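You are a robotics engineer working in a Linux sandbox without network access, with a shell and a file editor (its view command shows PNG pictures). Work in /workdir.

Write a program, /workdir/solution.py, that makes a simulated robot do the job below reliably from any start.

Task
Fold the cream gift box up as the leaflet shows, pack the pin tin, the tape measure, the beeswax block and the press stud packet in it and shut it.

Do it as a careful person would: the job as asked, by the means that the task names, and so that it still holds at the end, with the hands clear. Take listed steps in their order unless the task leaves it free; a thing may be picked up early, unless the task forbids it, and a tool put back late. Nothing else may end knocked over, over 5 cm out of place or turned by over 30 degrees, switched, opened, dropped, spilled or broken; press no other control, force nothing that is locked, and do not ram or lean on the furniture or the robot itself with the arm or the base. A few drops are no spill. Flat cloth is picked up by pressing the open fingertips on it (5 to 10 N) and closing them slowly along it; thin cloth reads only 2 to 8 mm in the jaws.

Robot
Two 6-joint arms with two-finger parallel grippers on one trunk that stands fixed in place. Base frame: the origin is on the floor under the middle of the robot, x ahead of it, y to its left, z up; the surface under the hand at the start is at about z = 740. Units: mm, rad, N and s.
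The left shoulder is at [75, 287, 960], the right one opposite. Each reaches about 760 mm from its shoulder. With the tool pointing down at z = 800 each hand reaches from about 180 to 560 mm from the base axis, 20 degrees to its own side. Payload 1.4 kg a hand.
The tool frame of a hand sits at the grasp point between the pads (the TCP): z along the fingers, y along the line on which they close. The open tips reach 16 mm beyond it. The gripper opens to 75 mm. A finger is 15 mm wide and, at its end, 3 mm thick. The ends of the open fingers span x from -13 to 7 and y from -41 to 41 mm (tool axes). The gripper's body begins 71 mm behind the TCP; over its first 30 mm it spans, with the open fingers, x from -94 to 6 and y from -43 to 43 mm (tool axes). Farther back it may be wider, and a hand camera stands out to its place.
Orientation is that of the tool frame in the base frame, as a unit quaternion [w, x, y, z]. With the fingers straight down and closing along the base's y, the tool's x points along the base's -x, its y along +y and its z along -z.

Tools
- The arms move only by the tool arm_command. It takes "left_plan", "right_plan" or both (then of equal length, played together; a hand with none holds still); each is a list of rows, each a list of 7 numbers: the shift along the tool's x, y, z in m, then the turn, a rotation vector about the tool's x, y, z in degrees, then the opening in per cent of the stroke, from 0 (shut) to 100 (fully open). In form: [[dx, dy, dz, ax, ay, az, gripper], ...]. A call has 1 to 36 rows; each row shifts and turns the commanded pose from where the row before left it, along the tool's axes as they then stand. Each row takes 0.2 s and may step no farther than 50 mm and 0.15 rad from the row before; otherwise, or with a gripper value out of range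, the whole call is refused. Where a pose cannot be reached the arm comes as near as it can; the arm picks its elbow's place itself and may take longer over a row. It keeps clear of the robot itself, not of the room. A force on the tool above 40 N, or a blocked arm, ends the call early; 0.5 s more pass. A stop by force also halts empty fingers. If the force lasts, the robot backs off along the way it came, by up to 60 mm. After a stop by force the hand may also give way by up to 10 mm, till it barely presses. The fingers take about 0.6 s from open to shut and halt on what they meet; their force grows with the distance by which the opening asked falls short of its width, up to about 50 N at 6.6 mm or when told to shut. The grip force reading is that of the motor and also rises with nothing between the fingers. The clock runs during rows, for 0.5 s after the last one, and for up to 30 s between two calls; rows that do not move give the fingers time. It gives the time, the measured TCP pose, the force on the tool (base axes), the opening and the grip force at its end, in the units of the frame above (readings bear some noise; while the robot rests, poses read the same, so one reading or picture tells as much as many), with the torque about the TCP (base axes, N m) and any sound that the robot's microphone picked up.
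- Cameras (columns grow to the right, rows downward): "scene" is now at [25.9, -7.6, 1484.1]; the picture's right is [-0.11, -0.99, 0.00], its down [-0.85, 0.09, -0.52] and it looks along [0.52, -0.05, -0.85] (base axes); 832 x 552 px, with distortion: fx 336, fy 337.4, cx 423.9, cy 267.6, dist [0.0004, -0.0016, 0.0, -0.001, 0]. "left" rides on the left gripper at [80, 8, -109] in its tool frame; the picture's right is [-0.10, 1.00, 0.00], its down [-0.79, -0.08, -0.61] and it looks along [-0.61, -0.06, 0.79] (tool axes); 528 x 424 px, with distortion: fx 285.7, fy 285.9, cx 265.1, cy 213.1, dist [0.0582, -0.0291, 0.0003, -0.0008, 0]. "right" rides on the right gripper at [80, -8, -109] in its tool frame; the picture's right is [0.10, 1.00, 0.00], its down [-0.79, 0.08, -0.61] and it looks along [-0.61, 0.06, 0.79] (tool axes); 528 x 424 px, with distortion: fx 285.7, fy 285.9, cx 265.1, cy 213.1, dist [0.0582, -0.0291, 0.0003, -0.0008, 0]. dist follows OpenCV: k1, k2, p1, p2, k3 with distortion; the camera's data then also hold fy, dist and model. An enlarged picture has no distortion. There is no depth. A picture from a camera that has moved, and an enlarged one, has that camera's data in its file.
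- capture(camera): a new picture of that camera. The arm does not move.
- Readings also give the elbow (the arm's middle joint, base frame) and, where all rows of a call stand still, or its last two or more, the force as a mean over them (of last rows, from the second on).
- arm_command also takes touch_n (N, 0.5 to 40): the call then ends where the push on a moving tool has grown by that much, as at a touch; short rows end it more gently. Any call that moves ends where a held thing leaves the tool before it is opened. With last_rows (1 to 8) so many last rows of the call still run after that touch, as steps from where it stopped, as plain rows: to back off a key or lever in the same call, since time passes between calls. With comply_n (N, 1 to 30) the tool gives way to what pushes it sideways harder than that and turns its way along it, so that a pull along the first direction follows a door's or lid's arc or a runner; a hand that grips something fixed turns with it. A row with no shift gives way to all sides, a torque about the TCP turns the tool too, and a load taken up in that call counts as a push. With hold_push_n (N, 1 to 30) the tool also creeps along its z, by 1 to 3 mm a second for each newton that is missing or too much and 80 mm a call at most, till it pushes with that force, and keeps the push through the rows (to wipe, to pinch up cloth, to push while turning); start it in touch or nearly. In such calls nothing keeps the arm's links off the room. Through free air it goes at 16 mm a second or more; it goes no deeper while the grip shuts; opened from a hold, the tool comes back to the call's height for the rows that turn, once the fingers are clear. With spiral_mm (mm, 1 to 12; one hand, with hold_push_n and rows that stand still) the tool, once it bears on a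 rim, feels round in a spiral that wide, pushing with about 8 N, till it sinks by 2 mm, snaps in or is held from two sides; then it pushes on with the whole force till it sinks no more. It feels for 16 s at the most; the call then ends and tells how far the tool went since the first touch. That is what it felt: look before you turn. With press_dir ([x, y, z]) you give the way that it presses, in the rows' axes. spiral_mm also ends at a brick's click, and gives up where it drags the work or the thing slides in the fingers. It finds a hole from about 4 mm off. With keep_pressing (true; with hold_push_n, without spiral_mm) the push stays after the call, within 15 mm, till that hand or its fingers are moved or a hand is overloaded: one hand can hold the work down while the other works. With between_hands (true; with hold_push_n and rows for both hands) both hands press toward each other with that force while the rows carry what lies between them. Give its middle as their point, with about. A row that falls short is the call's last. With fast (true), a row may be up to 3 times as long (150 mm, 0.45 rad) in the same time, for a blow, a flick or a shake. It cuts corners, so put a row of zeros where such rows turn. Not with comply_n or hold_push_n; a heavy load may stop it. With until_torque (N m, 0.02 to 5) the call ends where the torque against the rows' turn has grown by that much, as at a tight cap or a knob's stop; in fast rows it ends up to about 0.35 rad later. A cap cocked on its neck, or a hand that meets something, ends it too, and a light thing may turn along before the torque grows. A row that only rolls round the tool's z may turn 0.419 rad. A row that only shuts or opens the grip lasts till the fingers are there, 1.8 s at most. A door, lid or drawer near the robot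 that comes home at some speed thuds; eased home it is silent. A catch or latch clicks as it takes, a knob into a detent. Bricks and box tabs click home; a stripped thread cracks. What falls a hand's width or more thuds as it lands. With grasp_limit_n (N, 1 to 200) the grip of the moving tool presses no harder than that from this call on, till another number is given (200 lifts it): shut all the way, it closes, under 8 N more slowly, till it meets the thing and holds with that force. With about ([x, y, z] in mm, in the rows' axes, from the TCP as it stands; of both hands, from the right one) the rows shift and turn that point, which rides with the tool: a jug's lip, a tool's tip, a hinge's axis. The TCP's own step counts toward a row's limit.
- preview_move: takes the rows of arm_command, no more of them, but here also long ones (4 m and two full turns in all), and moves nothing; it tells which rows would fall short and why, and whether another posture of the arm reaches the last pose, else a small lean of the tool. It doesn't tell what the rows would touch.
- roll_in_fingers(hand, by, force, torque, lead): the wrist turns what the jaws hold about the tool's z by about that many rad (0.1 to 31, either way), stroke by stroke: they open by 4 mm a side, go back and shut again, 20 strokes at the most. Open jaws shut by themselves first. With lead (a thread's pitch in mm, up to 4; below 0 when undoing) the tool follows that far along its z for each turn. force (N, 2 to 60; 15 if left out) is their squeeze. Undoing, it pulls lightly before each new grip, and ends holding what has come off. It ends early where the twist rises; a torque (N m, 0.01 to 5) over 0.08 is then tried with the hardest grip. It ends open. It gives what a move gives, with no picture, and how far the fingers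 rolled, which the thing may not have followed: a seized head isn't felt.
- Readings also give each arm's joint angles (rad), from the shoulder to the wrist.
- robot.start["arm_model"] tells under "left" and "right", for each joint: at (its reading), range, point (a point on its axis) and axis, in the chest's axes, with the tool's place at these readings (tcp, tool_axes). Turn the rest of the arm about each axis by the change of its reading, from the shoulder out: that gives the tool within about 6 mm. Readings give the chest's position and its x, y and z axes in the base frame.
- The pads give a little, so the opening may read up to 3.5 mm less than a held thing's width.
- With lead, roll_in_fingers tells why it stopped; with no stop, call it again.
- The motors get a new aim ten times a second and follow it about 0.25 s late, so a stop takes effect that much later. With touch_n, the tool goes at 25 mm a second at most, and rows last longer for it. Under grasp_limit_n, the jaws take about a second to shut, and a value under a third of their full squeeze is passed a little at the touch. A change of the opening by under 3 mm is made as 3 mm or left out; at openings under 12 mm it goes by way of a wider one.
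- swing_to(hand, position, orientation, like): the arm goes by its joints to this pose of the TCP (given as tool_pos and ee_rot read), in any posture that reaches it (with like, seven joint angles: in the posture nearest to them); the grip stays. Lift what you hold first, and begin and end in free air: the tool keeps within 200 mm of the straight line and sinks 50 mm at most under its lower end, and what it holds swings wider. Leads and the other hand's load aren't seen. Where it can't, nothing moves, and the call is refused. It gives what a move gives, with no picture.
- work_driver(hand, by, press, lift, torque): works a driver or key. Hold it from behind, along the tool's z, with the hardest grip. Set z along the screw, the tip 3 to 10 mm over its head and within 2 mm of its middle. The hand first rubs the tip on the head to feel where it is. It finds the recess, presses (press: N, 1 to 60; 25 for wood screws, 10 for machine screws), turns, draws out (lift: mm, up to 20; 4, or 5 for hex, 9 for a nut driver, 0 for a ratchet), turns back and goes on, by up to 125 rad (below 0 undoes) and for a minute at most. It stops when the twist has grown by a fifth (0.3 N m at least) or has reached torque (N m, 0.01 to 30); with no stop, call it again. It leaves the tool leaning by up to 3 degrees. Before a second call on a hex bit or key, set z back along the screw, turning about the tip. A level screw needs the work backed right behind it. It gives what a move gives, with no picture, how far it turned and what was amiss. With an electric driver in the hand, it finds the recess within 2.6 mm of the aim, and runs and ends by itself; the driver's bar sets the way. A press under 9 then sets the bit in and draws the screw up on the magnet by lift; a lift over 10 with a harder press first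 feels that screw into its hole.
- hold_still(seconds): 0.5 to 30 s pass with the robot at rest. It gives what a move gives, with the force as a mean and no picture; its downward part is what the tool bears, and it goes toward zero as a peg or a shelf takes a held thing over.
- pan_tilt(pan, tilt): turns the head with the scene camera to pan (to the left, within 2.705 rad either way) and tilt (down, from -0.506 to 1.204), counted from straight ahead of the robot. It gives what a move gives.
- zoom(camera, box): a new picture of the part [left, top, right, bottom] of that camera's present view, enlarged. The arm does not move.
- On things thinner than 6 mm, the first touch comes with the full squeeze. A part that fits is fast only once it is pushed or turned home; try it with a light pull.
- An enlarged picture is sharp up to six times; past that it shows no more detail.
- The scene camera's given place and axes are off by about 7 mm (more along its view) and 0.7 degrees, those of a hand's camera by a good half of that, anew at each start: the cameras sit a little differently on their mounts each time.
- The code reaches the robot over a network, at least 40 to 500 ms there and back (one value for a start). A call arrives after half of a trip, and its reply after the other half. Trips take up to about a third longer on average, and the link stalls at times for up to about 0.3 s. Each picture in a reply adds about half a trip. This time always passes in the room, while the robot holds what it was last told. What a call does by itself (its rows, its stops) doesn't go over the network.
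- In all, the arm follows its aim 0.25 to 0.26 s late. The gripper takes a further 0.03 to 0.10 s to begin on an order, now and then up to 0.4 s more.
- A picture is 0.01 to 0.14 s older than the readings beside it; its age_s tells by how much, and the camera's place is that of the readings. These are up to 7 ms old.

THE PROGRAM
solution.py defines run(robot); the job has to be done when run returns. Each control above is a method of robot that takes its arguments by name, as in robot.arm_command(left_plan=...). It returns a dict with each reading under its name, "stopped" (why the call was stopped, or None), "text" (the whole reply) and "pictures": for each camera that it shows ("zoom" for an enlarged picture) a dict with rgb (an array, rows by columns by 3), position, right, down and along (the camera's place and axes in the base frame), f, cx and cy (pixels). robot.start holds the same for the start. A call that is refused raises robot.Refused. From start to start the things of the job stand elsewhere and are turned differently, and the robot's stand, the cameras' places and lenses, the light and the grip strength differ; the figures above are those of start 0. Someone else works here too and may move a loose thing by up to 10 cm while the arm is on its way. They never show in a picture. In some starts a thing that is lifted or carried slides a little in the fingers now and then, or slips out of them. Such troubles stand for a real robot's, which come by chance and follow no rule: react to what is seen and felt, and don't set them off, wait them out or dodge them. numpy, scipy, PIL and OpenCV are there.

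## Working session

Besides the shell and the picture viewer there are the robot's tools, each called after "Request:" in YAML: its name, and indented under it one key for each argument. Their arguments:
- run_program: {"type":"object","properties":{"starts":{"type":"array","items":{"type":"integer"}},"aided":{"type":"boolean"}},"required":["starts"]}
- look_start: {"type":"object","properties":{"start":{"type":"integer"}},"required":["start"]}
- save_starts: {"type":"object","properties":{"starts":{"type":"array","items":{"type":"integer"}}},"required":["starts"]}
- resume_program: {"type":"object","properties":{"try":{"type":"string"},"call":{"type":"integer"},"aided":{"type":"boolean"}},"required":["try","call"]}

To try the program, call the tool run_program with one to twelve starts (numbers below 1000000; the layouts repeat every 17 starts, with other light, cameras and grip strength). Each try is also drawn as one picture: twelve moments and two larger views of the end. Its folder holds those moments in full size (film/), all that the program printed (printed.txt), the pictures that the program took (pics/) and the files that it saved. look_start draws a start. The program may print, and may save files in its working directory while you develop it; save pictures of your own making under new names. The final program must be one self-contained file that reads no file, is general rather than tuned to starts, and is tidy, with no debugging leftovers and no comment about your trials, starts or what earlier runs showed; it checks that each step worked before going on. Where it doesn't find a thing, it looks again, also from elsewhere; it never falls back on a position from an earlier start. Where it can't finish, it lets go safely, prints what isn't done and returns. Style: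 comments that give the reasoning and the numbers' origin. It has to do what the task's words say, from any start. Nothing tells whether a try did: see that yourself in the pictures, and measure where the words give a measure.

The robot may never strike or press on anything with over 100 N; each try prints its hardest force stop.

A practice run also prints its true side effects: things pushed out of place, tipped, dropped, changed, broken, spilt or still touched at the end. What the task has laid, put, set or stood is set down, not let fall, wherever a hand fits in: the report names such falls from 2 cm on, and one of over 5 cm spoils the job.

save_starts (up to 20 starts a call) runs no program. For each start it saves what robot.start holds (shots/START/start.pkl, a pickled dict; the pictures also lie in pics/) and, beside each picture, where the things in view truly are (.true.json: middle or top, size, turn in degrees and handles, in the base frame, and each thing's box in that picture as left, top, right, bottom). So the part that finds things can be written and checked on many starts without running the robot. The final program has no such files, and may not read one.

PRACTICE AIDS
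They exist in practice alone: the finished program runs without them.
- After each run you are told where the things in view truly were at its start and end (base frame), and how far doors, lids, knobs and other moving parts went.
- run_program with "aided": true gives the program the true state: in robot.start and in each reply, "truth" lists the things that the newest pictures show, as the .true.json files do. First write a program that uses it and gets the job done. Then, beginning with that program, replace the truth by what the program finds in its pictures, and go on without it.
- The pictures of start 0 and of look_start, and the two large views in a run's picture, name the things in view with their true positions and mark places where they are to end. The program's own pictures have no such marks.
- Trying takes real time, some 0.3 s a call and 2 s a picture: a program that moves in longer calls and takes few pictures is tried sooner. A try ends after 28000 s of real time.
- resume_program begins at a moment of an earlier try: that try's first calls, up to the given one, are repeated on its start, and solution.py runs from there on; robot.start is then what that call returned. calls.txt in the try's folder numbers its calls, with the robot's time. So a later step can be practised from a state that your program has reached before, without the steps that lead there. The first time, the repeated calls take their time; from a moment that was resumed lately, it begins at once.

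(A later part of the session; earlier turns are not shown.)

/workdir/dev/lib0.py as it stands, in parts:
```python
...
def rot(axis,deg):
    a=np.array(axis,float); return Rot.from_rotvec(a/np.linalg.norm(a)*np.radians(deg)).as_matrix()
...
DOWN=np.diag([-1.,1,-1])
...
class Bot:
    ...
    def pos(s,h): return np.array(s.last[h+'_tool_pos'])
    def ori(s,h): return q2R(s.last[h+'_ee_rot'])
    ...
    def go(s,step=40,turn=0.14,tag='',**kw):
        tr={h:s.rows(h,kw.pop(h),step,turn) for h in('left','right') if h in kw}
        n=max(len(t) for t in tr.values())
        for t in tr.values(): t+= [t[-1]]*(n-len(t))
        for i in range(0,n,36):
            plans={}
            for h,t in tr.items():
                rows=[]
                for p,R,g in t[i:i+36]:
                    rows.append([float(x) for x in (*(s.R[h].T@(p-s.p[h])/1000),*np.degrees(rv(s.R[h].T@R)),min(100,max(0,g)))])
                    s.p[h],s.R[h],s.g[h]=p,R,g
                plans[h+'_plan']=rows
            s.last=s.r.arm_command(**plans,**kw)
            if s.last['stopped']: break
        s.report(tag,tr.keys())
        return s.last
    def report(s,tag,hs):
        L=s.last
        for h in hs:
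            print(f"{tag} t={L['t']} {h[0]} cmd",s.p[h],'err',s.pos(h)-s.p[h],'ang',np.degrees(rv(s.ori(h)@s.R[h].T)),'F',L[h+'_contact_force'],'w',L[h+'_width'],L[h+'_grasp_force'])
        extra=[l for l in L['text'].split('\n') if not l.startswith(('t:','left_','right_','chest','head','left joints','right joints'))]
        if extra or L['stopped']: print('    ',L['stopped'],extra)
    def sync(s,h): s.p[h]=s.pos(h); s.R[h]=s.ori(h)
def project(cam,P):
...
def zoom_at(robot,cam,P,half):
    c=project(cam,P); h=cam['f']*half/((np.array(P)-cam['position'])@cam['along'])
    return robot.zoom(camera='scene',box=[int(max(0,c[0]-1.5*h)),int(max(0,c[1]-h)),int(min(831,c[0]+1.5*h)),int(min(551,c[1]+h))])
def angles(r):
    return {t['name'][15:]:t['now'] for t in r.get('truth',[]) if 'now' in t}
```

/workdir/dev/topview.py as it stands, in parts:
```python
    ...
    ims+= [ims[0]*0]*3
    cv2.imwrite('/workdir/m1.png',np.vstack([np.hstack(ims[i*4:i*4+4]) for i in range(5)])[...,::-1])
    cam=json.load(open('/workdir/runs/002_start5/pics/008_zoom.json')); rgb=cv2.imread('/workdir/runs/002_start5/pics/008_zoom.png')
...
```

Request:
run_program:
  starts: [5]

```text
start 5: the program ran to its end; ended at 39 s after 35 calls; force stops 0; side effects: none; picture: runs/003_start5/film.png
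truly, at the start (base frame, mm): cream gift box middle [445.0, -65.0, 741.0], turned -149.0 degrees; pin tin middle [432.0, 326.0, 749.0], turned -66.0 degrees; cream gift box inside top [445.0, -66.0, 742.0], turned -149.0 degrees; tape measure middle [463.0, 213.0, 750.0], turned 137.0 degrees; beeswax block middle [606.0, 110.0, 749.0], turned -81.0 degrees; press stud packet middle [605.0, 329.0, 749.0], turned -118.0 degrees; cream gift box right lid wing middle [459.0, -307.0, 741.0], turned to 0.0 degrees (shut 90.0, open 0.0); cream gift box inner wall middle [358.0, 78.0, 741.0], turned to -0.0 degrees (shut 90.0, open 0.0); cream gift box wall top middle [373.0, 53.0, 741.0], turned to -0.0 degrees (shut 90.0, open 0.0); cream gift box left front ear middle [494.0, 91.0, 741.0], turned to -0.0 degrees (shut 90.0, open 0.0); cream gift box front wall middle [389.0, 27.0, 741.0], turned to -0.0 degrees (shut 90.0, open 0.0); cream gift box right back ear middle [395.0, -220.0, 741.0], turned to 0.0 degrees (shut 90.0, open 0.0); cream gift box lid flap middle [606.0, -329.0, 741.0], turned to -0.0 degrees (shut 90.0, open 0.0); cream gift box lid middle [554.0, -245.0, 741.0], turned to 0.0 degrees (shut 90.0, open 0.0); cream gift box right front ear middle [284.0, -38.0, 741.0], turned to -0.0 degrees (shut 90.0, open 0.0); cream gift box back wall middle [500.0, -156.0, 741.0], turned to -0.0 degrees (shut 90.0, open 0.0)
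truly, at the end (base frame, mm): cream gift box middle [445.0, -65.0, 741.0], turned -149.0 degrees; pin tin middle [432.0, 326.0, 749.0], turned -66.0 degrees; cream gift box inside top [445.0, -66.0, 742.0], turned -149.0 degrees; tape measure middle [463.0, 213.0, 750.0], turned 137.0 degrees; beeswax block middle [606.0, 110.0, 749.0], turned -81.0 degrees; press stud packet middle [605.0, 329.0, 749.0], turned -118.0 degrees; cream gift box inner wall middle [358.0, 78.0, 741.0], turned to -0.0 degrees (shut 90.0, open 0.0); cream gift box front wall middle [389.0, 27.0, 741.0], turned to -0.0 degrees (shut 90.0, open 0.0); cream gift box wall top middle [373.0, 53.0, 741.0], turned to -0.0 degrees (shut 90.0, open 0.0); cream gift box left front ear middle [494.0, 91.0, 741.0], turned to -0.0 degrees (shut 90.0, open 0.0); cream gift box right front ear middle [284.0, -38.0, 741.0], turned to -0.0 degrees (shut 90.0, open 0.0); cream gift box left side middle [550.0, 0.0, 741.0], turned to 0.0 degrees (shut 90.0, open 0.0); cream gift box right side middle [339.0, -129.0, 741.0], turned to 0.0 degrees (shut 90.0, open 0.0); cream gift box back wall middle [500.0, -156.0, 741.0], turned to -0.0 degrees (shut 90.0, open 0.0)
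truly, parts that move: cream gift box right lid wing turns from 90 (shut) to 0 (open) degrees: 0 at the start, 0 to 0 on the way, 0 at the end; cream gift box inner wall turns from 90 (shut) to 0 (open) degrees: -0 at the start, -0 to -0 on the way, -0 at the end; cream gift box wall top turns from 90 (shut) to 0 (open) degrees: -0 at the start, -0 to -0 on the way, -0 at the end; cream gift box left front ear turns from 90 (shut) to 0 (open) degrees: -0 at the start, -0 to -0 on the way, -0 at the end; cream gift box front wall turns from 90 (shut) to 0 (open) degrees: -0 at the start, -0 to -0 on the way, -0 at the end; cream gift box right back ear turns from 90 (shut) to 0 (open) degrees: 0 at the start, 0 to 0 on the way, 0 at the end; cream gift box lid flap turns from 90 (shut) to 0 (open) degrees: -0 at the start, -0 to -0 on the way, -0 at the end; cream gift box lid turns from 90 (shut) to 0 (open) degrees: 0 at the start, 0 to 0 on the way, 0 at the end
0.2 -0.2] F [-0.2, 0.3, 0.2] w 75.0 0.1
small t=21.2 r cmd [ 330. -100. 1000.] err [0.8 2.8 1.4] ang [ 0.6 -0.2 -0.2] F [1.8, 1.3, 1.7] w 75.0 0.1
dict_keys(['stopped', 'text', 't', 'left_tool_pos', 'left_ee_rot', 'left_contact_force', 'left_moment', 'left_width', 'left_grasp_force', 'left_joint angles', 'left_elbow', 'right_tool_pos', 'right_ee_rot', 'right_contact_force', 'right_moment', 'right_width', 'right_grasp_force', 'right_joint angles', 'right_elbow', 'chest position', 'chest axes', 'head pan, tilt', 'pictures'])
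y it found no way there; nothing moved
t: 25.1
left_tool_pos: [302.5, 349.6, 997.6]
left_ee_rot: [-0.002, -0.003, 1.0, 0.0]
left_contact_force: [2.5, 0.2, -0.6]
left_moment: [0.02, -0.08, 0.04]
left_width: 75.0
left_grasp_force: 0.0
left_joint angles: [-0.173, 0.075, 0.0, 1.679, 1.393, 1.571, -0.166]
left_elbow: [99.0, 307.0, 1222.8]
right_tool_pos: [410.1, 35.2, 1119.1]
right_ee_rot: [0.257, -0.232, 0.684, 0.642]
right_contact_force: [6.1, 3.9, 2.3]
right_moment: [-0.09, -0.02, -0.09]
right_width: 75.0
right_grasp_force: 0.2
right_joint angles: [0.422, 0.269, 0.0, 1.752, -0.358, 0.48, 0.78]
right_elbow: [142.0, -263.1, 1214.1]
chest position: [-0.0, -0.2, 960.1]
chest axes: [[1.0, 0.0, 0.0], [0.0, 1.0, 0.0], [0.0, 0.0, 1.0]]
head pan, tilt: [0.0, 0.801]
y t=26.7 r cmd [ 410.1   35.2 1119.1] err [-7.7 -0.9  7.8] ang [ 2.  -3.2  3.2] F [6.1, 3.9, 1.9] w 75.0 0.0
y t=29.7 r cmd [ 410.1   35.2 1119.1] err [-7.7 -0.9  7. ] ang [ 1.9 -3.3  3.1] F [4.9, 2.8, 1.3] w 0.0 43.6
t: 32.1
left_tool_pos: [302.4, 349.6, 997.8]
left_ee_rot: [-0.001, -0.004, 1.0, 0.0]
left_contact_force: [2.4, 0.4, -0.3]
left_moment: [0.08, -0.06, 0.07]
left_width: 75.0
left_grasp_force: 0.0
left_joint angles: [-0.173, 0.073, 0.0, 1.679, 1.393, 1.571, -0.166]
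left_elbow: [99.0, 307.0, 1222.8]
right_tool_pos: [399.8, 29.6, 1123.7]
right_ee_rot: [-0.629, 0.638, -0.312, -0.317]
right_contact_force: [6.3, 1.4, 2.3]
right_moment: [-0.05, 0.14, 0.07]
right_width: 0.0
right_grasp_force: 44.0
right_joint angles: [0.478, 0.061, 0.0, 1.998, -0.471, 0.468, -0.667]
right_elbow: [92.2, -283.1, 1224.0]
chest position: [-0.0, -0.2, 960.1]
chest axes: [[1.0, 0.0, 0.0], [0.0, 1.0, 0.0], [0.0, 0.0, 1.0]]
head pan, tilt: [0.0, 0.801]
x t=34.6 r cmd [ 399.8   29.6 1123.7] err [ 3.7 -0.6  1.5] ang [-0.  -4.9 -0.2] F [0.7, 0.8, 0.0] w 75.0 0.0
x t=37.5 r cmd [ 399.8   29.6 1123.7] err [ 3.7 -0.6  1.5] ang [-0.  -4.9 -0.2] F [0.8, -0.6, -0.2] w 0.0 40.6
-x it found no way there; nothing moved
```

```bash
cd /workdir; grep cmd runs/003_start5/printed.txt | head -20; ls runs/003_start5/pics/*.png; cat > dev/mont.py <<'EOF'
import sys,glob,cv2,numpy as np
# mont.py cols width files...
cols=int(sys.argv[1]); w=int(sys.argv[2]); fs=sys.argv[3:]
ims=[]
for f in fs:
    im=cv2.imread(f); im=cv2.resize(im,(w,int(im.shape[0]*w/im.shape[1])),interpolation=cv2.INTER_AREA)
    cv2.putText(im,f.split('/')[-1][:-4],(4,16),0,.55,(0,255,255),1); ims.append(im)
rows=[]
for i in range(0,len(ims),cols):
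    r=ims[i:i+cols]; h=max(x.shape[0] for x in r); R=np.zeros((h,w*cols,3),np.uint8)
    for j,x in enumerate(r): R[:x.shape[0],j*w:(j+1)*w]=x
    rows.append(R)
cv2.imwrite('/workdir/m1.png',np.vstack(rows))
EOF
python3 dev/mont.py 2 800 runs/003_start5/pics/*zoom.png
```

```text
zero t=1.1 r cmd [ 377.3 -442.5  950. ] err [0.1 0.1 0. ] ang [0. 0. 0.] F [-0.6, 0.2, -0.4] w 75.0 0.1
zero t=2.3 r cmd [ 377.3 -442.5  950. ] err [0.1 0.1 0. ] ang [0. 0. 0.] F [0.3, 0.5, -0.3] w 75.0 0.0
a t=4.9 l cmd [ 300.  350. 1000.] err [ 2.7 -0.7 -2.9] ang [0.  0.3 0.3] F [3.2, -0.5, -0.1] w 75.0 0.1
a t=4.9 r cmd [ 330. -100. 1000.] err [ 2.  -2.5  0.3] ang [ 1.1 -1.   1.6] F [-6.1, -3.2, -3.2] w 75.0 0.1
zero t=6.2 r cmd [ 330. -100. 1000.] err [-1.9 -1.7  1.6] ang [ 0.6 -0.1  0.3] F [-6.5, -5.2, -4.4] w 75.0 0.0
zero t=7.4 r cmd [ 330. -100. 1000.] err [-1.9 -1.6  1.7] ang [ 0.6 -0.1  0.3] F [-7.0, -4.7, -4.7] w 75.0 0.0
dn t=8.8 r cmd [ 330. -100.  900.] err [-5.7 -3.2 11. ] ang [-0.2  1.1  0.3] F [0.7, -0.5, 1.7] w 75.0 0.0
up t=10.2 r cmd [ 330. -100. 1000.] err [ 6.3  4.1 -7.6] ang [ 1.1 -1.   0.3] F [-0.7, -1.8, -1.2] w 75.0 0.1
dn t=11.6 r cmd [ 330. -100.  900.] err [-7.5 -4.3  8.3] ang [-0.5  1.5  0.2] F [0.6, -0.1, 1.4] w 75.0 0.1
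up t=13.0 r cmd [ 330. -100. 1000.] err [  5.6   2.1 -10.5] ang [ 0.9 -0.6  0.1] F [-0.5, 0.5, -1.7] w 75.0 0.1
small t=14.0 r cmd [ 330.  -98. 1000.] err [-1.6 -3.1 -6. ] ang [0.  0.8 0.3] F [-3.5, -2.2, -3.4] w 75.0 0.0
small t=15.0 r cmd [ 330.  -96. 1000.] err [-1.1 -4.2 -4.2] ang [0.1 0.6 0.2] F [-4.3, -2.9, -4.2] w 75.0 0.1
small t=16.0 r cmd [ 330.  -94. 1000.] err [-0.5 -4.1 -1.2] ang [0.5 0.2 0.1] F [-5.3, -4.6, -3.9] w 75.0 0.1
small t=17.1 r cmd [ 330.  -92. 1000.] err [-0.1 -3.5  1.3] ang [ 0.6 -0.2  0.1] F [-6.1, -5.5, -4.3] w 75.0 0.1
small t=18.1 r cmd [ 330.  -94. 1000.] err [-0.2 -1.7  1.4] ang [ 0.6 -0.1  0. ] F [-5.0, -4.7, -3.7] w 75.0 0.0
small t=19.1 r cmd [ 330.  -96. 1000.] err [0.2 0.  1.6] ang [ 0.6 -0.1 -0.1] F [-1.8, -1.6, -1.6] w 75.0 0.0
small t=20.1 r cmd [ 330.  -98. 1000.] err [0.7 1.5 1.6] ang [ 0.6 -0.2 -0.2] F [-0.2, 0.3, 0.2] w 75.0 0.1
small t=21.2 r cmd [ 330. -100. 1000.] err [0.8 2.8 1.4] ang [ 0.6 -0.2 -0.2] F [1.8, 1.3, 1.7] w 75.0 0.1
y t=26.7 r cmd [ 410.1   35.2 1119.1] err [-7.7 -0.9  7.8] ang [ 2.  -3.2  3.2] F [6.1, 3.9, 1.9] w 75.0 0.0
y t=29.7 r cmd [ 410.1   35.2 1119.1] err [-7.7 -0.9  7. ] ang [ 1.9 -3.3  3.1] F [4.9, 2.8, 1.3] w 0.0 43.6
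runs/003_start5/pics/000_left.png
runs/003_start5/pics/000_right.png
runs/003_start5/pics/000_scene.png
runs/003_start5/pics/023_scene.png
runs/003_start5/pics/027_zoom.png
runs/003_start5/pics/028_right.png
runs/003_start5/pics/031_zoom.png
runs/003_start5/pics/032_right.png
runs/003_start5/pics/035_zoom.png
runs/003_start5/pics/037_right.png
runs/003_start5/pics/039_zoom.png
runs/003_start5/pics/040_right.png
```

View /workdir/m1.png

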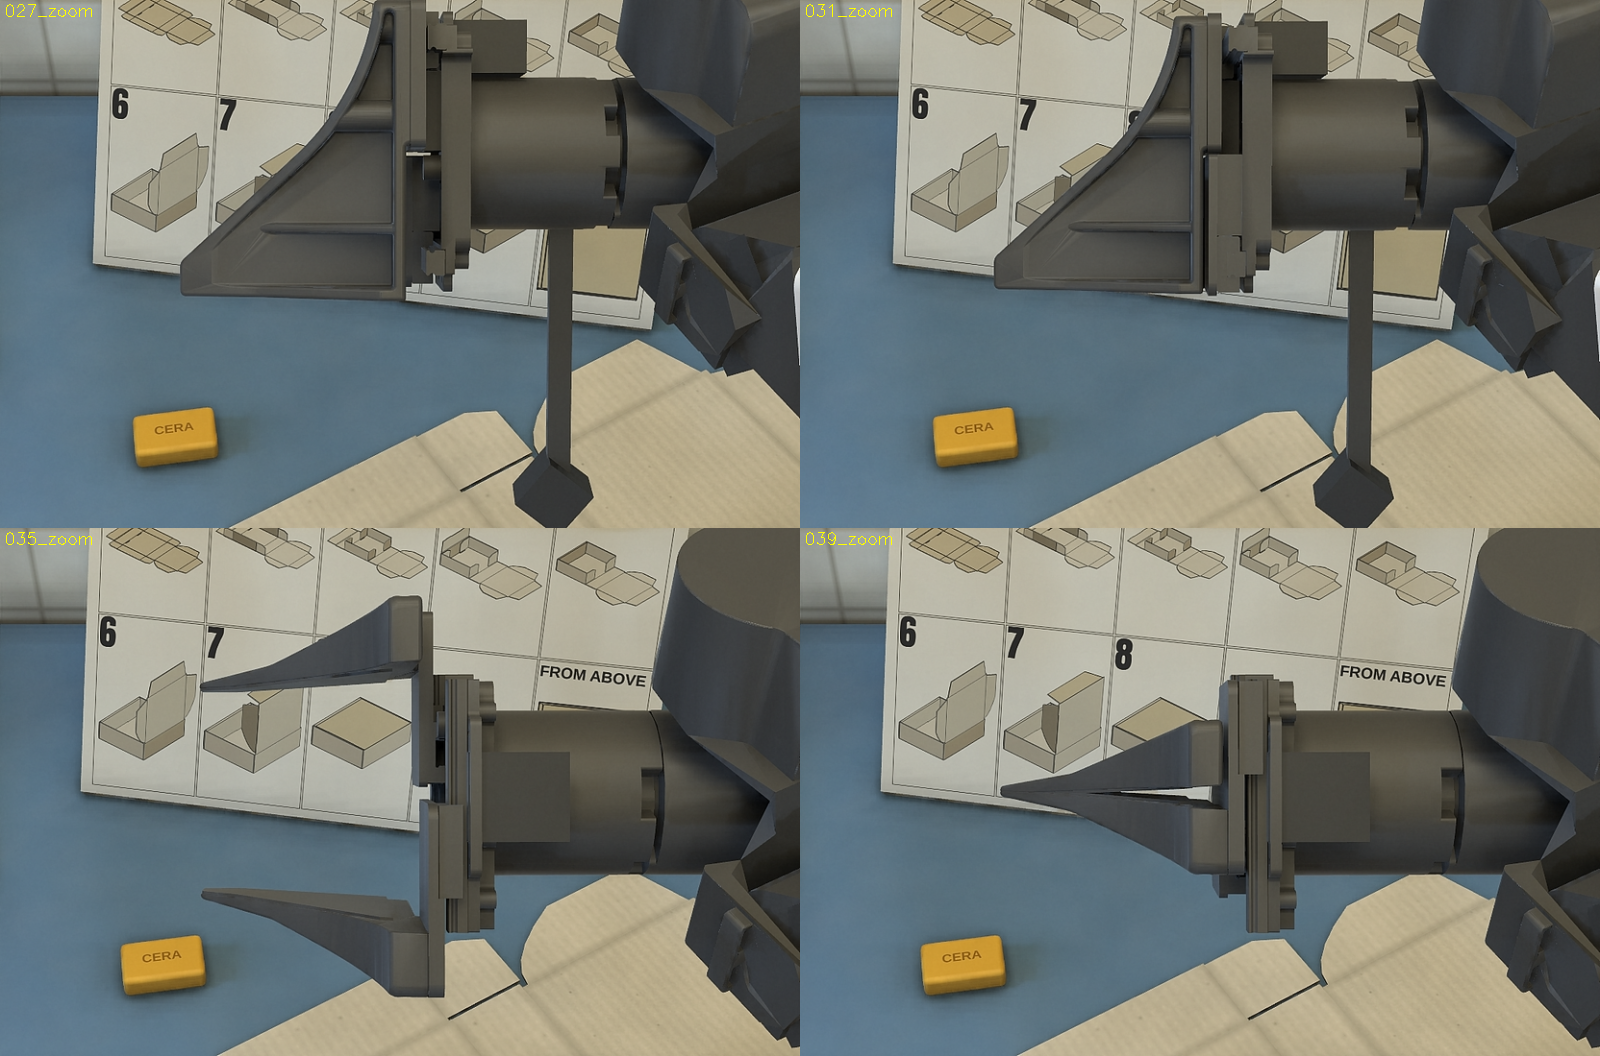

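```bash
cd /workdir
cat >> dev/lib0.py <<'EOF'
class Frame:
    def __init__(s,r):
        t=[t for t in r['truth'] if t['name']=='cream gift box'][0]
        s.c=np.array([*t['centre'][:2],740.]); s.psi=(t['yaw']-180+180)%360-180; s.R=rot(Z,s.psi)
    def tool(s,yaw,pitch=0,roll=0):
        # pitch>0: tip leads away from the camera side; roll about tool x
        return s.R@rot(Z,yaw)@DOWN@rot(X,roll)@rot(Y,-pitch)
    def at(s,uvz,R,g=None,pt=(0,0,16)):
        return (s.c+s.R@np.array(uvz,float)-R@np.array(pt,float),R,g)
    def loc(s,b,h,pt=(0,0,16)): return s.R.T@(b.pos(h)+b.ori(h)@np.array(pt,float)-s.c)
def state(r):
    t=[t for t in r['truth'] if t['name']=='cream gift box']
    print('   >>',[(x['centre'],x['yaw'],x['tilt']) for x in t],{k:v for k,v in angles(r).items() if abs(v)>0.5})
EOF
cat > dev/e2.py <<'EOF'
def run(robot):
    b=Bot(robot); F=Frame(robot.start); cam=robot.start['pictures']['scene']
    RL=F.tool(-70,25); RR=F.tool(90,20,-20)
    print(RR)
    W=[(None,)]*2
    def snap(): state(zoom_at(robot,cam,F.c+F.R@[-50,0,40],170))
    b.go(left=[F.at([-20,55,80],RL,0)]+W,right=[F.at([-175,-30,80],RR,0)]+W,tag='above')
    b.go(left=[F.at([-20,55,10],RL,0)]+W,right=[F.at([-175,-30,10],RR,0)]+W,tag='near',step=15)
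    snap(); robot.capture(camera='right'); robot.capture(camera='left')
    for z in (4,-2,-8,-14):
        b.go(left=[F.at([-20,55,z],RL,0)]+W,right=[F.at([-175,-30,max(z,-8)],RR,0)]+W,tag='down',step=5); print(F.loc(b,'left'),F.loc(b,'right'))
    for u in (-160,-150,-144,-138):
        b.go(right=[F.at([u,-30,-5],RR,0)]+W,tag='slide',step=3); print(F.loc(b,'right')); state(b.last)
    snap(); robot.capture(camera='right')
    for a in (10,20,35,50,70,90,110):
        t=np.radians(a)
        b.go(right=[F.at([-96-43*np.cos(t),-30,43*np.sin(t)],RR,0)]+W,tag=f'arc{a}',step=3); print(F.loc(b,'right')); state(b.last)
        if a in (20,50,110): snap()
    b.go(right=[F.at([-160,-30,70],RR,0)]+W,tag='off',step=10); snap()
    state(robot.hold_still(seconds=5)); state(robot.hold_still(seconds=20))
EOF
cat dev/lib0.py dev/e2.py > solution.py
```

```text
(no output)
```

Request:
run_program:
  starts: [1]
  aided: true

```text
start 1: the program ran to its end; ended at 72 s after 29 calls; force stops 0; side effects: kit box is still touched; picture: runs/004_start1/film.png
truly, at the start (base frame, mm): cream gift box middle [390.0, -72.0, 741.0], turned -171.0 degrees; pin tin middle [363.0, 257.0, 749.0], turned -130.0 degrees; cream gift box inside top [390.0, -73.0, 742.0], turned -171.0 degrees; tape measure middle [277.0, 201.0, 750.0], turned 71.0 degrees; beeswax block middle [636.0, 234.0, 749.0], turned 78.0 degrees; press stud packet middle [453.0, 190.0, 749.0], turned 133.0 degrees; cream gift box right front ear middle [251.0, 14.0, 741.0], turned to -0.0 degrees (shut 90.0, open 0.0); cream gift box right side middle [268.0, -91.0, 741.0], turned to 0.0 degrees (shut 90.0, open 0.0); cream gift box front wall middle [373.0, 34.0, 741.0], turned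 to -0.0 degrees (shut 90.0, open 0.0); cream gift box inner wall middle [364.0, 93.0, 741.0], turned to -0.0 degrees (shut 90.0, open 0.0); cream gift box wall top middle [368.0, 64.0, 741.0], turned to -0.0 degrees (shut 90.0, open 0.0); cream gift box right back ear middle [285.0, -196.0, 741.0], turned to 0.0 degrees (shut 90.0, open 0.0); cream gift box back wall middle [407.0, -177.0, 741.0], turned to -0.0 degrees (shut 90.0, open 0.0); cream gift box left front ear middle [495.0, 53.0, 741.0], turned to -0.0 degrees (shut 90.0, open 0.0); cream gift box left side middle [512.0, -52.0, 741.0], turned to 0.0 degrees (shut 90.0, open 0.0); cream gift box right lid wing middle [311.0, -301.0, 741.0], turned to 0.0 degrees (shut 90.0, open 0.0)
truly, at the end (base frame, mm): cream gift box middle [390.0, -72.0, 741.0], turned -171.0 degrees; pin tin middle [363.0, 257.0, 749.0], turned -130.0 degrees; cream gift box inside top [390.0, -73.0, 742.0], turned -171.0 degrees; tape measure middle [277.0, 201.0, 750.0], turned 71.0 degrees; beeswax block middle [636.0, 234.0, 749.0], turned 78.0 degrees; press stud packet middle [453.0, 190.0, 749.0], turned 133.0 degrees; cream gift box front wall middle [373.0, 34.0, 741.0], turned to -0.0 degrees (shut 90.0, open 0.0); cream gift box wall top middle [368.0, 64.0, 741.0], turned to 0.0 degrees (shut 90.0, open 0.0); cream gift box inner wall middle [364.0, 93.0, 741.0], turned to 0.0 degrees (shut 90.0, open 0.0); cream gift box right front ear middle [251.0, 14.0, 741.0], turned to 0.0 degrees (shut 90.0, open 0.0); cream gift box right side middle [268.0, -91.0, 741.0], turned to -0.0 degrees (shut 90.0, open 0.0); cream gift box right back ear middle [285.0, -196.0, 741.0], turned to -0.0 degrees (shut 90.0, open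 0.0); cream gift box left front ear middle [495.0, 53.0, 741.0], turned to -0.0 degrees (shut 90.0, open 0.0); cream gift box left side middle [512.0, -52.0, 741.0], turned to -0.0 degrees (shut 90.0, open 0.0); cream gift box back wall middle [407.0, -177.0, 741.0], turned to -0.0 degrees (shut 90.0, open 0.0); cream gift box right lid wing middle [311.0, -301.0, 741.0], turned to 0.0 degrees (shut 90.0, open 0.0)
truly, parts that move: cream gift box right front ear turns from 90 (shut) to 0 (open) degrees: -0 at the start, -0 to -0 on the way, 0 at the end; cream gift box right side turns from 90 (shut) to 0 (open) degrees: 0 at the start, 0 to 0 on the way, -0 at the end; cream gift box front wall turns from 90 (shut) to 0 (open) degrees: -0 at the start, -0 to -0 on the way, -0 at the end; cream gift box inner wall turns from 90 (shut) to 0 (open) degrees: -0 at the start, -0 to -0 on the way, 0 at the end; cream gift box wall top turns from 90 (shut) to 0 (open) degrees: -0 at the start, -0 to -0 on the way, 0 at the end; cream gift box right back ear turns from 90 (shut) to 0 (open) degrees: 0 at the start, 0 to 0 on the way, -0 at the end; cream gift box back wall turns from 90 (shut) to 0 (open) degrees: -0 at the start, -0 to -0 on the way, -0 at the end; cream gift box left front ear turns from 90 (shut) to 0 (open) degrees: -0 at the start, -0 to -0 on the way, -0 at the end
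]
slide t=16.5 r cmd [ 242.6 -131.3  749.1] err [ 8.  11.5 38.8] ang [ -9.8  -1.6 -28.7] F [-5.7, -1.3, 1.2] w 0.0 41.3
[-147.6  -20.6   32.8]
   >> [([390.0, -72.0, 741.0], -171.0, 0)] {}
slide t=18.7 r cmd [ 252.5 -129.7  749.1] err [ 7.5  6.9 39.4] ang [ -9.8  -1.6 -28.7] F [-5.8, -0.4, 0.6] w 0.0 41.9
[-138.8  -25.    33.4]
   >> [([390.0, -72.0, 741.0], -171.0, 0)] {}
slide t=20.4 r cmd [ 258.4 -128.8  749.1] err [ 7.7  4.9 38.9] ang [ -9.8  -1.6 -28.7] F [-5.9, -1.2, 1.2] w 0.0 41.9
[-133.   -27.    32.9]
   >> [([390.0, -72.0, 741.0], -171.0, 0)] {}
slide t=22.1 r cmd [ 264.3 -127.8  749.1] err [ 7.8  1.2 39.7] ang [ -9.8  -1.6 -28.7] F [-5.2, -1.5, 1.5] w 0.0 41.7
[-127.5  -30.7   33.7]
   >> [([390.0, -72.0, 741.0], -171.0, 0)] {}
   >> [([390.0, -72.0, 741.0], -171.0, 0)] {}
arc10 t=25.8 r cmd [ 264.  -127.9  761.6] err [ 5.6 -0.1 32.8] ang [-10.9  -0.6 -28.6] F [-2.0, -0.4, -2.4] w 0.0 42.1
[-130.5  -31.8   39.4]
   >> [([390.0, -72.0, 741.0], -171.0, 0)] {}
arc20 t=27.8 r cmd [ 265.9 -127.6  768.8] err [ 3.9 -0.4 29.3] ang [-11.4  -0.2 -28.6] F [-0.5, -0.4, -4.0] w 0.0 41.7
[-130.5  -31.9   43.1]
   >> [([390.0, -72.0, 741.0], -171.0, 0)] {}
   >> [([390.0, -72.0, 741.0], -171.0, 0)] {}
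arc35 t=30.7 r cmd [ 271.  -126.8  778.8] err [ 3.4 -0.2 28.9] ang [-11.4  -0.1 -28.5] F [0.0, 0.9, -3.9] w 0.0 41.8
[-125.8  -31.6   52.7]
   >> [([390.0, -72.0, 741.0], -171.0, 0)] {}
arc50 t=32.8 r cmd [ 278.5 -125.6  787.1] err [ 3.  -2.2 29.2] ang [-11.4  -0.  -28.5] F [-0.7, 0.4, -4.2] w 0.0 41.7
[-118.9  -33.5   61.3]
   >> [([390.0, -72.0, 741.0], -171.0, 0)] {}
   >> [([390.0, -72.0, 741.0], -171.0, 0)] {}
arc70 t=35.9 r cmd [ 291.3 -123.5  794.5] err [ 5.2 -5.8 33.5] ang [-10.7  -0.7 -28.6] F [-3.3, -0.6, -1.5] w 0.0 41.6
[-104.1  -37.2   73. ]
   >> [([390.0, -72.0, 741.0], -171.0, 0)] {}
arc90 t=38.2 r cmd [ 305.8 -121.2  797.1] err [  6.7 -11.1  40.5] ang [ -9.8  -1.6 -28.7] F [-7.2, -1.8, 0.6] w 0.0 41.9
[-88.4 -42.6  82.5]
   >> [([390.0, -72.0, 741.0], -171.0, 0)] {}
arc110 t=40.5 r cmd [ 320.3 -118.9  794.5] err [  5.4 -18.4  40.8] ang [ -9.8  -1.5 -28.7] F [-6.0, -1.1, -0.4] w 0.0 41.6
[-76.2 -49.6  80.3]
   >> [([390.0, -72.0, 741.0], -171.0, 0)] {}
   >> [([390.0, -72.0, 741.0], -171.0, 0)] {}
off t=44.4 r cmd [ 242.6 -131.3  824.1] err [14.4 20.9 32.2] ang [-10.8  -0.7 -28.1] F [6.1, 2.1, -0.9] w 0.0 41.2
   >> [([390.0, -72.0, 741.0], -171.0, 0)] {}
   >> [([390.0, -72.0, 741.0], -171.0, 0)] {}
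   >> [([390.0, -72.0, 741.0], -171.0, 0)] {}
```

```bash
cd /workdir; head -24 runs/004_start1/printed.txt | cut -c1-400; python3 dev/mont.py 3 530 $(ls runs/004_start1/pics/*.png | sed -n 4,6p)
```

```text
[[ 0.  -0.9 -0.4]
 [-0.9 -0.1  0.3]
 [-0.3  0.3 -0.9]]
above t=2.6 l cmd [358.4 -14.9 834.5] err [-7.3 28.  12.9] ang [2.2 2.7 6.6] F [-4.6, 5.2, 0.0] w 0.0 41.0
above t=2.6 r cmd [ 227.8 -133.6  834.1] err [10.7 32.3 34.6] ang [-12.7  -0.1 -30.9] F [3.7, 4.1, -0.6] w 0.0 42.2
     None ['left hand out of reach, approached as far as the arm can: row 9 (row 9: the arm would meet the other arm; short by 22.0 mm and 0.087 rad)']
near t=4.9 l cmd [358.4 -14.9 764.5] err [-0.4 20.  20.2] ang [0.7 1.2 6. ] F [0.0, 0.7, 2.2] w 0.0 40.5
near t=4.9 r cmd [ 227.8 -133.6  764.1] err [13.6 23.5 42.4] ang [ -9.7  -1.7 -28.7] F [-1.2, 0.8, 3.3] w 0.0 41.7
   >> [([390.0, -72.0, 741.0], -171.0, 0)] {}
down t=8.6 l cmd [358.4 -14.9 758.5] err [ 0.8 18.8 22.2] ang [0.6 1.  6. ] F [1.3, -0.6, 2.6] w 0.0 41.2
down t=8.6 r cmd [ 227.8 -133.6  758.1] err [13.6 23.2 42. ] ang [ -9.6  -1.8 -28.8] F [-0.1, 1.3, 2.9] w 0.0 41.2
[-15.8  73.9  26.1] [-155.2   -9.8   45. ]
down t=10.4 l cmd [358.4 -14.9 752.5] err [-0.1 19.4 21. ] ang [0.6 1.1 6. ] F [1.6, -0.9, 3.4] w 0.0 40.7
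down t=10.4 r cmd [ 227.8 -133.6  752.1] err [14.2 22.5 43.1] ang [ -9.7  -1.8 -28.9] F [-0.8, 0.1, 3.2] w 0.0 41.2
[-16.6  74.6  18.9] [-154.7  -10.6   40.1]
down t=12.2 l cmd [358.4 -14.9 746.5] err [-0.3 19.5 21.7] ang [0.6 1.1 6. ] F [0.6, 0.2, 2.8] w 0.0 40.9
down t=12.2 r cmd [ 227.8 -133.6  746.1] err [13.5 21.5 43.5] ang [ -9.5  -1.9 -28.8] F [-1.2, 0.7, 3.0] w 0.0 41.7
[-16.8  74.8  13.6] [-155.5  -11.5   34.5]
down t=14.0 l cmd [358.4 -14.9 740.5] err [-0.8 19.7 21.4] ang [0.6 1.  6. ] F [0.8, 0.3, 3.9] w 0.0 41.5
down t=14.0 r cmd [ 227.8 -133.6  746.1] err [13.4 21.3 43.4] ang [ -9.5  -1.9 -28.8] F [0.5, -0.1, 2.7] w 0.0 41.5
[-17.3  75.    7.3] [-155.7  -11.7   34.4]
slide t=16.5 r cmd [ 242.6 -131.3  749.1] err [ 8.  11.5 38.8] ang [ -9.8  -1.6 -28.7] F [-5.7, -1.3, 1.2] w 0.0 41.3
[-147.6  -20.6   32.8]
   >> [([390.0, -72.0, 741.0], -171.0, 0)] {}
```

View /workdir/m1.png

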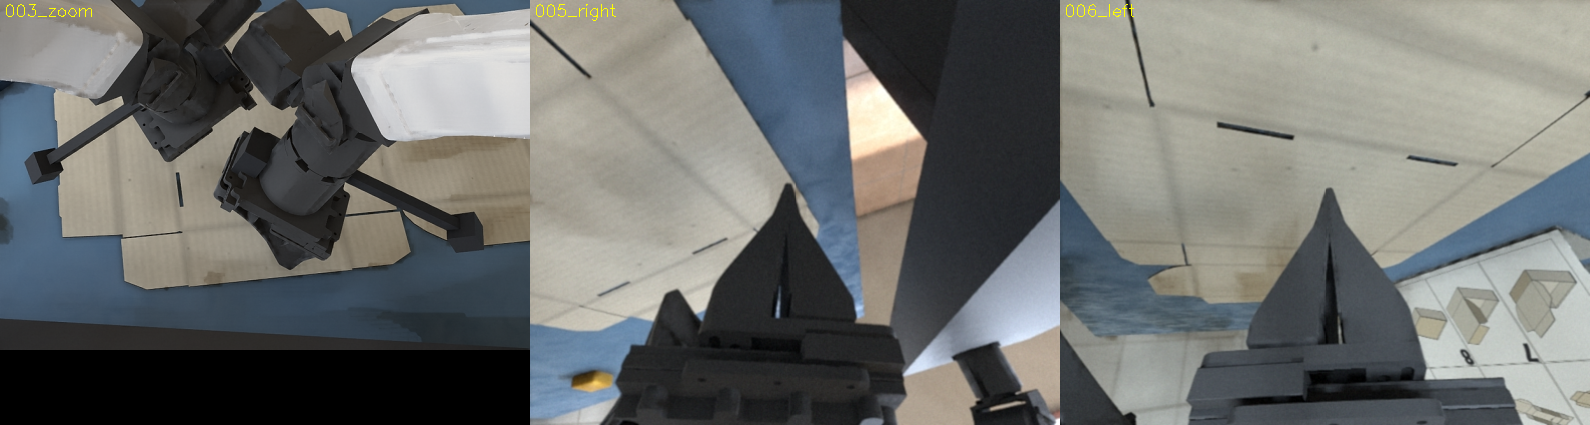

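```bash
cd /workdir
python3 - <<'EOF'
s=open('/workdir/dev/lib0.py').read()
a=s.index("    def tool(s,yaw"); b=s.index("    def at(s,uvz")
s=s[:a]+'''    def tool(s,yaw,lean=0,az=None):
        # yaw: heading of the tool's -x; tip leads toward az by lean
        az=yaw if az is None else az
        return s.R@rot(rot(Z,az)@-Y,lean)@rot(Z,yaw)@DOWN
'''+s[b:]
s=s.replace("if s.last['stopped']: break","if s.last['stopped'] or 'out of reach' in s.last['text']: break")
s=s.replace("if extra or L['stopped']: print('    ',L['stopped'],extra)","if extra or L['stopped']: print('    ',L['stopped'],extra)\n        if 'out of reach' in L['text']: raise SystemExit")
open('/workdir/dev/lib0.py','w').write(s)
s=open('/workdir/dev/e2.py').read()
s=s.replace("RL=F.tool(-70,25); RR=F.tool(90,20,-20)","RL=F.tool(-60,35); RR=F.tool(90,35,45)").replace("[-20,55,","[0,60,").replace(",-30,",",-45,")
open('/workdir/dev/e2.py','w').write(s)
EOF
cat dev/lib0.py dev/e2.py > solution.py
```

```text
(no output)
```

Request:
run_program:
  starts: [1]
  aided: true

```text
start 1: the program ran to its end; ended at 4 s after 1 calls; force stops 0; side effects: none; picture: runs/005_start1/film.png
truly, at the start (base frame, mm): cream gift box middle [390.0, -72.0, 741.0], turned -171.0 degrees; pin tin middle [363.0, 257.0, 749.0], turned -130.0 degrees; cream gift box inside top [390.0, -73.0, 742.0], turned -171.0 degrees; tape measure middle [277.0, 201.0, 750.0], turned 71.0 degrees; beeswax block middle [636.0, 234.0, 749.0], turned 78.0 degrees; press stud packet middle [453.0, 190.0, 749.0], turned 133.0 degrees; cream gift box right front ear middle [251.0, 14.0, 741.0], turned to -0.0 degrees (shut 90.0, open 0.0); cream gift box right side middle [268.0, -91.0, 741.0], turned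 to 0.0 degrees (shut 90.0, open 0.0); cream gift box front wall middle [373.0, 34.0, 741.0], turned to -0.0 degrees (shut 90.0, open 0.0); cream gift box inner wall middle [364.0, 93.0, 741.0], turned to -0.0 degrees (shut 90.0, open 0.0); cream gift box wall top middle [368.0, 64.0, 741.0], turned to -0.0 degrees (shut 90.0, open 0.0); cream gift box right back ear middle [285.0, -196.0, 741.0], turned to 0.0 degrees (shut 90.0, open 0.0); cream gift box back wall middle [407.0, -177.0, 741.0], turned to -0.0 degrees (shut 90.0, open 0.0); cream gift box left front ear middle [495.0, 53.0, 741.0], turned to -0.0 degrees (shut 90.0, open 0.0); cream gift box left side middle [512.0, -52.0, 741.0], turned to 0.0 degrees (shut 90.0, open 0.0); cream gift box right lid wing middle [311.0, -301.0, 741.0], turned to 0.0 degrees (shut 90.0, open 0.0)
truly, at the end (base frame, mm): cream gift box middle [390.0, -72.0, 741.0], turned -171.0 degrees; pin tin middle [363.0, 257.0, 749.0], turned -130.0 degrees; cream gift box inside top [390.0, -73.0, 742.0], turned -171.0 degrees; tape measure middle [277.0, 201.0, 750.0], turned 71.0 degrees; beeswax block middle [636.0, 234.0, 749.0], turned 78.0 degrees; press stud packet middle [453.0, 190.0, 749.0], turned 133.0 degrees; cream gift box front wall middle [373.0, 34.0, 741.0], turned to -0.0 degrees (shut 90.0, open 0.0); cream gift box right side middle [268.0, -91.0, 741.0], turned to 0.0 degrees (shut 90.0, open 0.0); cream gift box wall top middle [368.0, 64.0, 741.0], turned to -0.0 degrees (shut 90.0, open 0.0); cream gift box inner wall middle [364.0, 93.0, 741.0], turned to -0.0 degrees (shut 90.0, open 0.0); cream gift box right front ear middle [251.0, 14.0, 741.0], turned to -0.0 degrees (shut 90.0, open 0.0);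 cream gift box left front ear middle [495.0, 53.0, 741.0], turned to -0.0 degrees (shut 90.0, open 0.0); cream gift box left side middle [512.0, -52.0, 741.0], turned to 0.0 degrees (shut 90.0, open 0.0); cream gift box back wall middle [407.0, -177.0, 741.0], turned to -0.0 degrees (shut 90.0, open 0.0); cream gift box right lid wing middle [311.0, -301.0, 741.0], turned to 0.0 degrees (shut 90.0, open 0.0); cream gift box left back ear middle [529.0, -157.0, 741.0], turned to 0.0 degrees (shut 90.0, open 0.0)
truly, parts that move: cream gift box right front ear turns from 90 (shut) to 0 (open) degrees: -0 at the start, -0 to -0 on the way, -0 at the end; cream gift box right side turns from 90 (shut) to 0 (open) degrees: 0 at the start, 0 to 0 on the way, 0 at the end; cream gift box front wall turns from 90 (shut) to 0 (open) degrees: -0 at the start, -0 to -0 on the way, -0 at the end; cream gift box inner wall turns from 90 (shut) to 0 (open) degrees: -0 at the start, -0 to -0 on the way, -0 at the end; cream gift box wall top turns from 90 (shut) to 0 (open) degrees: -0 at the start, -0 to -0 on the way, -0 at the end; cream gift box right back ear turns from 90 (shut) to 0 (open) degrees: 0 at the start, 0 to 0 on the way, 0 at the end; cream gift box back wall turns from 90 (shut) to 0 (open) degrees: -0 at the start, -0 to -0 on the way, -0 at the end; cream gift box left front ear turns from 90 (shut) to 0 (open) degrees: -0 at the start, -0 to -0 on the way, -0 at the end
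[[ 0.2 -0.9  0.3]
 [-0.9 -0.1  0.5]
 [-0.4 -0.4 -0.8]]
above t=3.3 l cmd [374.8  -5.6 833.1] err [ 2.5  1.2 10.5] ang [-0.1 -0.2  1.1] F [-0.3, 0.9, 2.4] w 0.0 41.0
above t=3.3 r cmd [ 218.8 -151.2  833.1] err [ 6.8 14.8 15.9] ang [ -1.4   6.  -14.1] F [1.4, 4.5, 0.1] w 0.0 42.2
     None ["right hand out of reach, approached as far as the arm can: row 12 (row 12: the arm would meet the robot's body; short by 10.0 mm and 0.105 rad)"]
```

Request:
run_program:
  starts: [7]
  aided: true

```text
start 7: the program ran to its end; ended at 61 s after 29 calls; force stops 1, the hardest at 51 N; side effects: kit box is still touched; picture: runs/006_start7/film.png
truly, at the start (base frame, mm): cream gift box middle [467.0, -157.0, 741.0], turned -171.0 degrees; pin tin middle [629.0, 119.0, 749.0], turned 33.0 degrees; cream gift box inside top [467.0, -158.0, 742.0], turned -171.0 degrees; tape measure middle [406.0, 159.0, 750.0], turned 128.0 degrees; beeswax block middle [521.0, 103.0, 749.0], turned 46.0 degrees; press stud packet middle [519.0, 200.0, 749.0], turned 127.0 degrees; cream gift box right front ear middle [329.0, -71.0, 741.0], turned to -0.0 degrees (shut 90.0, open 0.0); cream gift box right side middle [345.0, -176.0, 741.0], turned to 0.0 degrees (shut 90.0, open 0.0); cream gift box front wall middle [450.0, -51.0, 741.0], turned to -0.0 degrees (shut 90.0, open 0.0); cream gift box wall top middle [446.0, -21.0, 741.0], turned to -0.0 degrees (shut 90.0, open 0.0); cream gift box inner wall middle [441.0, 8.0, 741.0], turned to -0.0 degrees (shut 90.0, open 0.0); cream gift box right back ear middle [362.0, -281.0, 741.0], turned to 0.0 degrees (shut 90.0, open 0.0); cream gift box back wall middle [484.0, -263.0, 741.0], turned to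 -0.0 degrees (shut 90.0, open 0.0); cream gift box left front ear middle [572.0, -32.0, 741.0], turned to -0.0 degrees (shut 90.0, open 0.0); cream gift box left side middle [589.0, -138.0, 741.0], turned to 0.0 degrees (shut 90.0, open 0.0); cream gift box right lid wing middle [388.0, -387.0, 741.0], turned to 0.0 degrees (shut 90.0, open 0.0)
truly, at the end (base frame, mm): cream gift box middle [468.0, -159.0, 741.0], turned -171.0 degrees; pin tin middle [629.0, 119.0, 749.0], turned 33.0 degrees; cream gift box inside top [469.0, -160.0, 742.0], turned -171.0 degrees; tape measure middle [406.0, 159.0, 750.0], turned 128.0 degrees; beeswax block middle [521.0, 103.0, 749.0], turned 46.0 degrees; press stud packet middle [519.0, 200.0, 749.0], turned 127.0 degrees; cream gift box front wall middle [452.0, -53.0, 741.0], turned to -0.0 degrees (shut 90.0, open 0.0); cream gift box wall top middle [447.0, -23.0, 741.0], turned to -0.0 degrees (shut 90.0, open 0.0); cream gift box inner wall middle [443.0, 6.0, 741.0], turned to 0.0 degrees (shut 90.0, open 0.0); cream gift box right side middle [346.0, -177.0, 741.0], turned to 0.0 degrees (shut 90.0, open 0.0); cream gift box right back ear middle [363.0, -283.0, 741.0], turned to 0.0 degrees (shut 90.0, open 0.0); cream gift box left front ear middle [574.0, -34.0, 741.0], turned to -0.0 degrees (shut 90.0, open 0.0); cream gift box right front ear middle [330.0, -72.0, 741.0], turned to 0.0 degrees (shut 90.0, open 0.0); cream gift box left side middle [591.0, -140.0, 741.0], turned to 0.0 degrees (shut 90.0, open 0.0); cream gift box back wall middle [485.0, -264.0, 741.0], turned to -0.0 degrees (shut 90.0, open 0.0); cream gift box right lid wing middle [389.0, -388.0, 741.0], turned to 0.0 degrees (shut 90.0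, open 0.0)
truly, parts that move: cream gift box right front ear turns from 90 (shut) to 0 (open) degrees: -0 at the start, -0 to -0 on the way, 0 at the end; cream gift box right side turns from 90 (shut) to 0 (open) degrees: 0 at the start, 0 to 0 on the way, 0 at the end; cream gift box front wall turns from 90 (shut) to 0 (open) degrees: -0 at the start, -0 to -0 on the way, -0 at the end; cream gift box wall top turns from 90 (shut) to 0 (open) degrees: -0 at the start, -0 to -0 on the way, -0 at the end; cream gift box inner wall turns from 90 (shut) to 0 (open) degrees: -0 at the start, -0 to -0 on the way, 0 at the end; cream gift box right back ear turns from 90 (shut) to 0 (open) degrees: 0 at the start, 0 to 0 on the way, 0 at the end; cream gift box back wall turns from 90 (shut) to 0 (open) degrees: -0 at the start, -0 to -0 on the way, -0 at the end; cream gift box left front ear turns from 90 (shut) to 0 (open) degrees: -0 at the start, -0 to -0 on the way, -0 at the end
se is now the measured one']
[-170.5  -46.4   -4.9]
   >> [([468.0, -158.0, 741.0], -171.0, 0)] {}
slide t=18.0 r cmd [ 332.3 -230.5  748.1] err [-32.   -6.7  -0.5] ang [-0.3  2.4 -0.6] F [-6.9, -1.6, 8.6] w 0.0 0.1
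     None ['stops so far: 1, the hardest at 51 N']
[-171.2  -46.7   -5.8]
   >> [([468.0, -158.0, 741.0], -171.0, 0)] {}
   >> [([468.0, -158.0, 741.0], -171.0, 0)] {}
arc10 t=20.1 r cmd [ 332.  -230.5  760.6] err [-34.   -7.1  -6.1] ang [-0.5  3.6 -0.6] F [-1.4, 0.2, -4.7] w 0.0 0.1
     None ['stops so far: 1, the hardest at 51 N']
[-173.8  -46.7    1. ]
   >> [([468.0, -159.0, 741.0], -171.0, 0)] {}
arc20 t=21.7 r cmd [ 333.9 -230.2  767.8] err [-33.7  -7.4  -6.4] ang [-0.5  3.6 -0.7] F [-0.6, 0.4, -5.0] w 0.0 0.0
     None ['stops so far: 1, the hardest at 51 N']
[-171.6  -47.1    7.9]
   >> [([468.0, -159.0, 741.0], -171.0, 0)] {}
   >> [([468.0, -159.0, 741.0], -171.0, 0)] {}
arc35 t=23.6 r cmd [ 339.  -229.4  777.8] err [-32.6  -6.8  -6.9] ang [-0.5  3.6 -0.6] F [0.1, -1.2, -5.1] w 0.0 0.1
     None ['stops so far: 1, the hardest at 51 N']
[-165.3  -46.7   17.4]
   >> [([468.0, -159.0, 741.0], -171.0, 0)] {}
arc50 t=25.4 r cmd [ 346.5 -228.2  786. ] err [-33.1  -7.   -8.2] ang [-0.5  3.6 -0.6] F [-1.6, 0.2, -5.1] w 0.0 0.1
     None ['stops so far: 1, the hardest at 51 N']
[-158.2  -46.8   24.3]
   >> [([468.0, -159.0, 741.0], -171.0, 0)] {}
   >> [([468.0, -159.0, 741.0], -171.0, 0)] {}
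arc70 t=27.5 r cmd [ 359.3 -226.2  793.5] err [-30.2  -6.5  -5.8] ang [-0.4  3.  -0.6] F [-2.6, -1.5, -2.6] w 0.0 0.0
     None ['stops so far: 1, the hardest at 51 N']
[-142.2  -46.8   34.3]
   >> [([468.0, -159.0, 741.0], -171.0, 0)] {}
arc90 t=29.4 r cmd [ 373.8 -223.9  796.1] err [-27.2  -6.4  -2.8] ang [-0.3  2.  -0.6] F [-5.3, -1.4, 0.9] w 0.0 0.0
     None ['stops so far: 1, the hardest at 51 N']
[-124.3  -47.1   40. ]
   >> [([468.0, -159.0, 741.0], -171.0, 0)] {}
arc110 t=31.4 r cmd [ 388.4 -221.6  793.5] err [-29.5  -7.   -3.5] ang [-0.3  2.5 -0.6] F [-4.5, -1.9, 1.1] w 0.0 0.0
     None ['stops so far: 1, the hardest at 51 N']
[-112.   -47.4   36.6]
   >> [([468.0, -159.0, 741.0], -171.0, 0)] {}
   >> [([468.0, -159.0, 741.0], -171.0, 0)] {}
off t=34.3 r cmd [ 310.6 -233.9  823.1] err [-16.8  -3.8   1.4] ang [-0.2  1.7 -0.5] F [5.4, -0.2, -0.8] w 0.0 0.1
     None ['stops so far: 1, the hardest at 51 N']
   >> [([468.0, -159.0, 741.0], -171.0, 0)] {}
   >> [([468.0, -159.0, 741.0], -171.0, 0)] {}
   >> [([468.0, -159.0, 741.0], -171.0, 0)] {}
```

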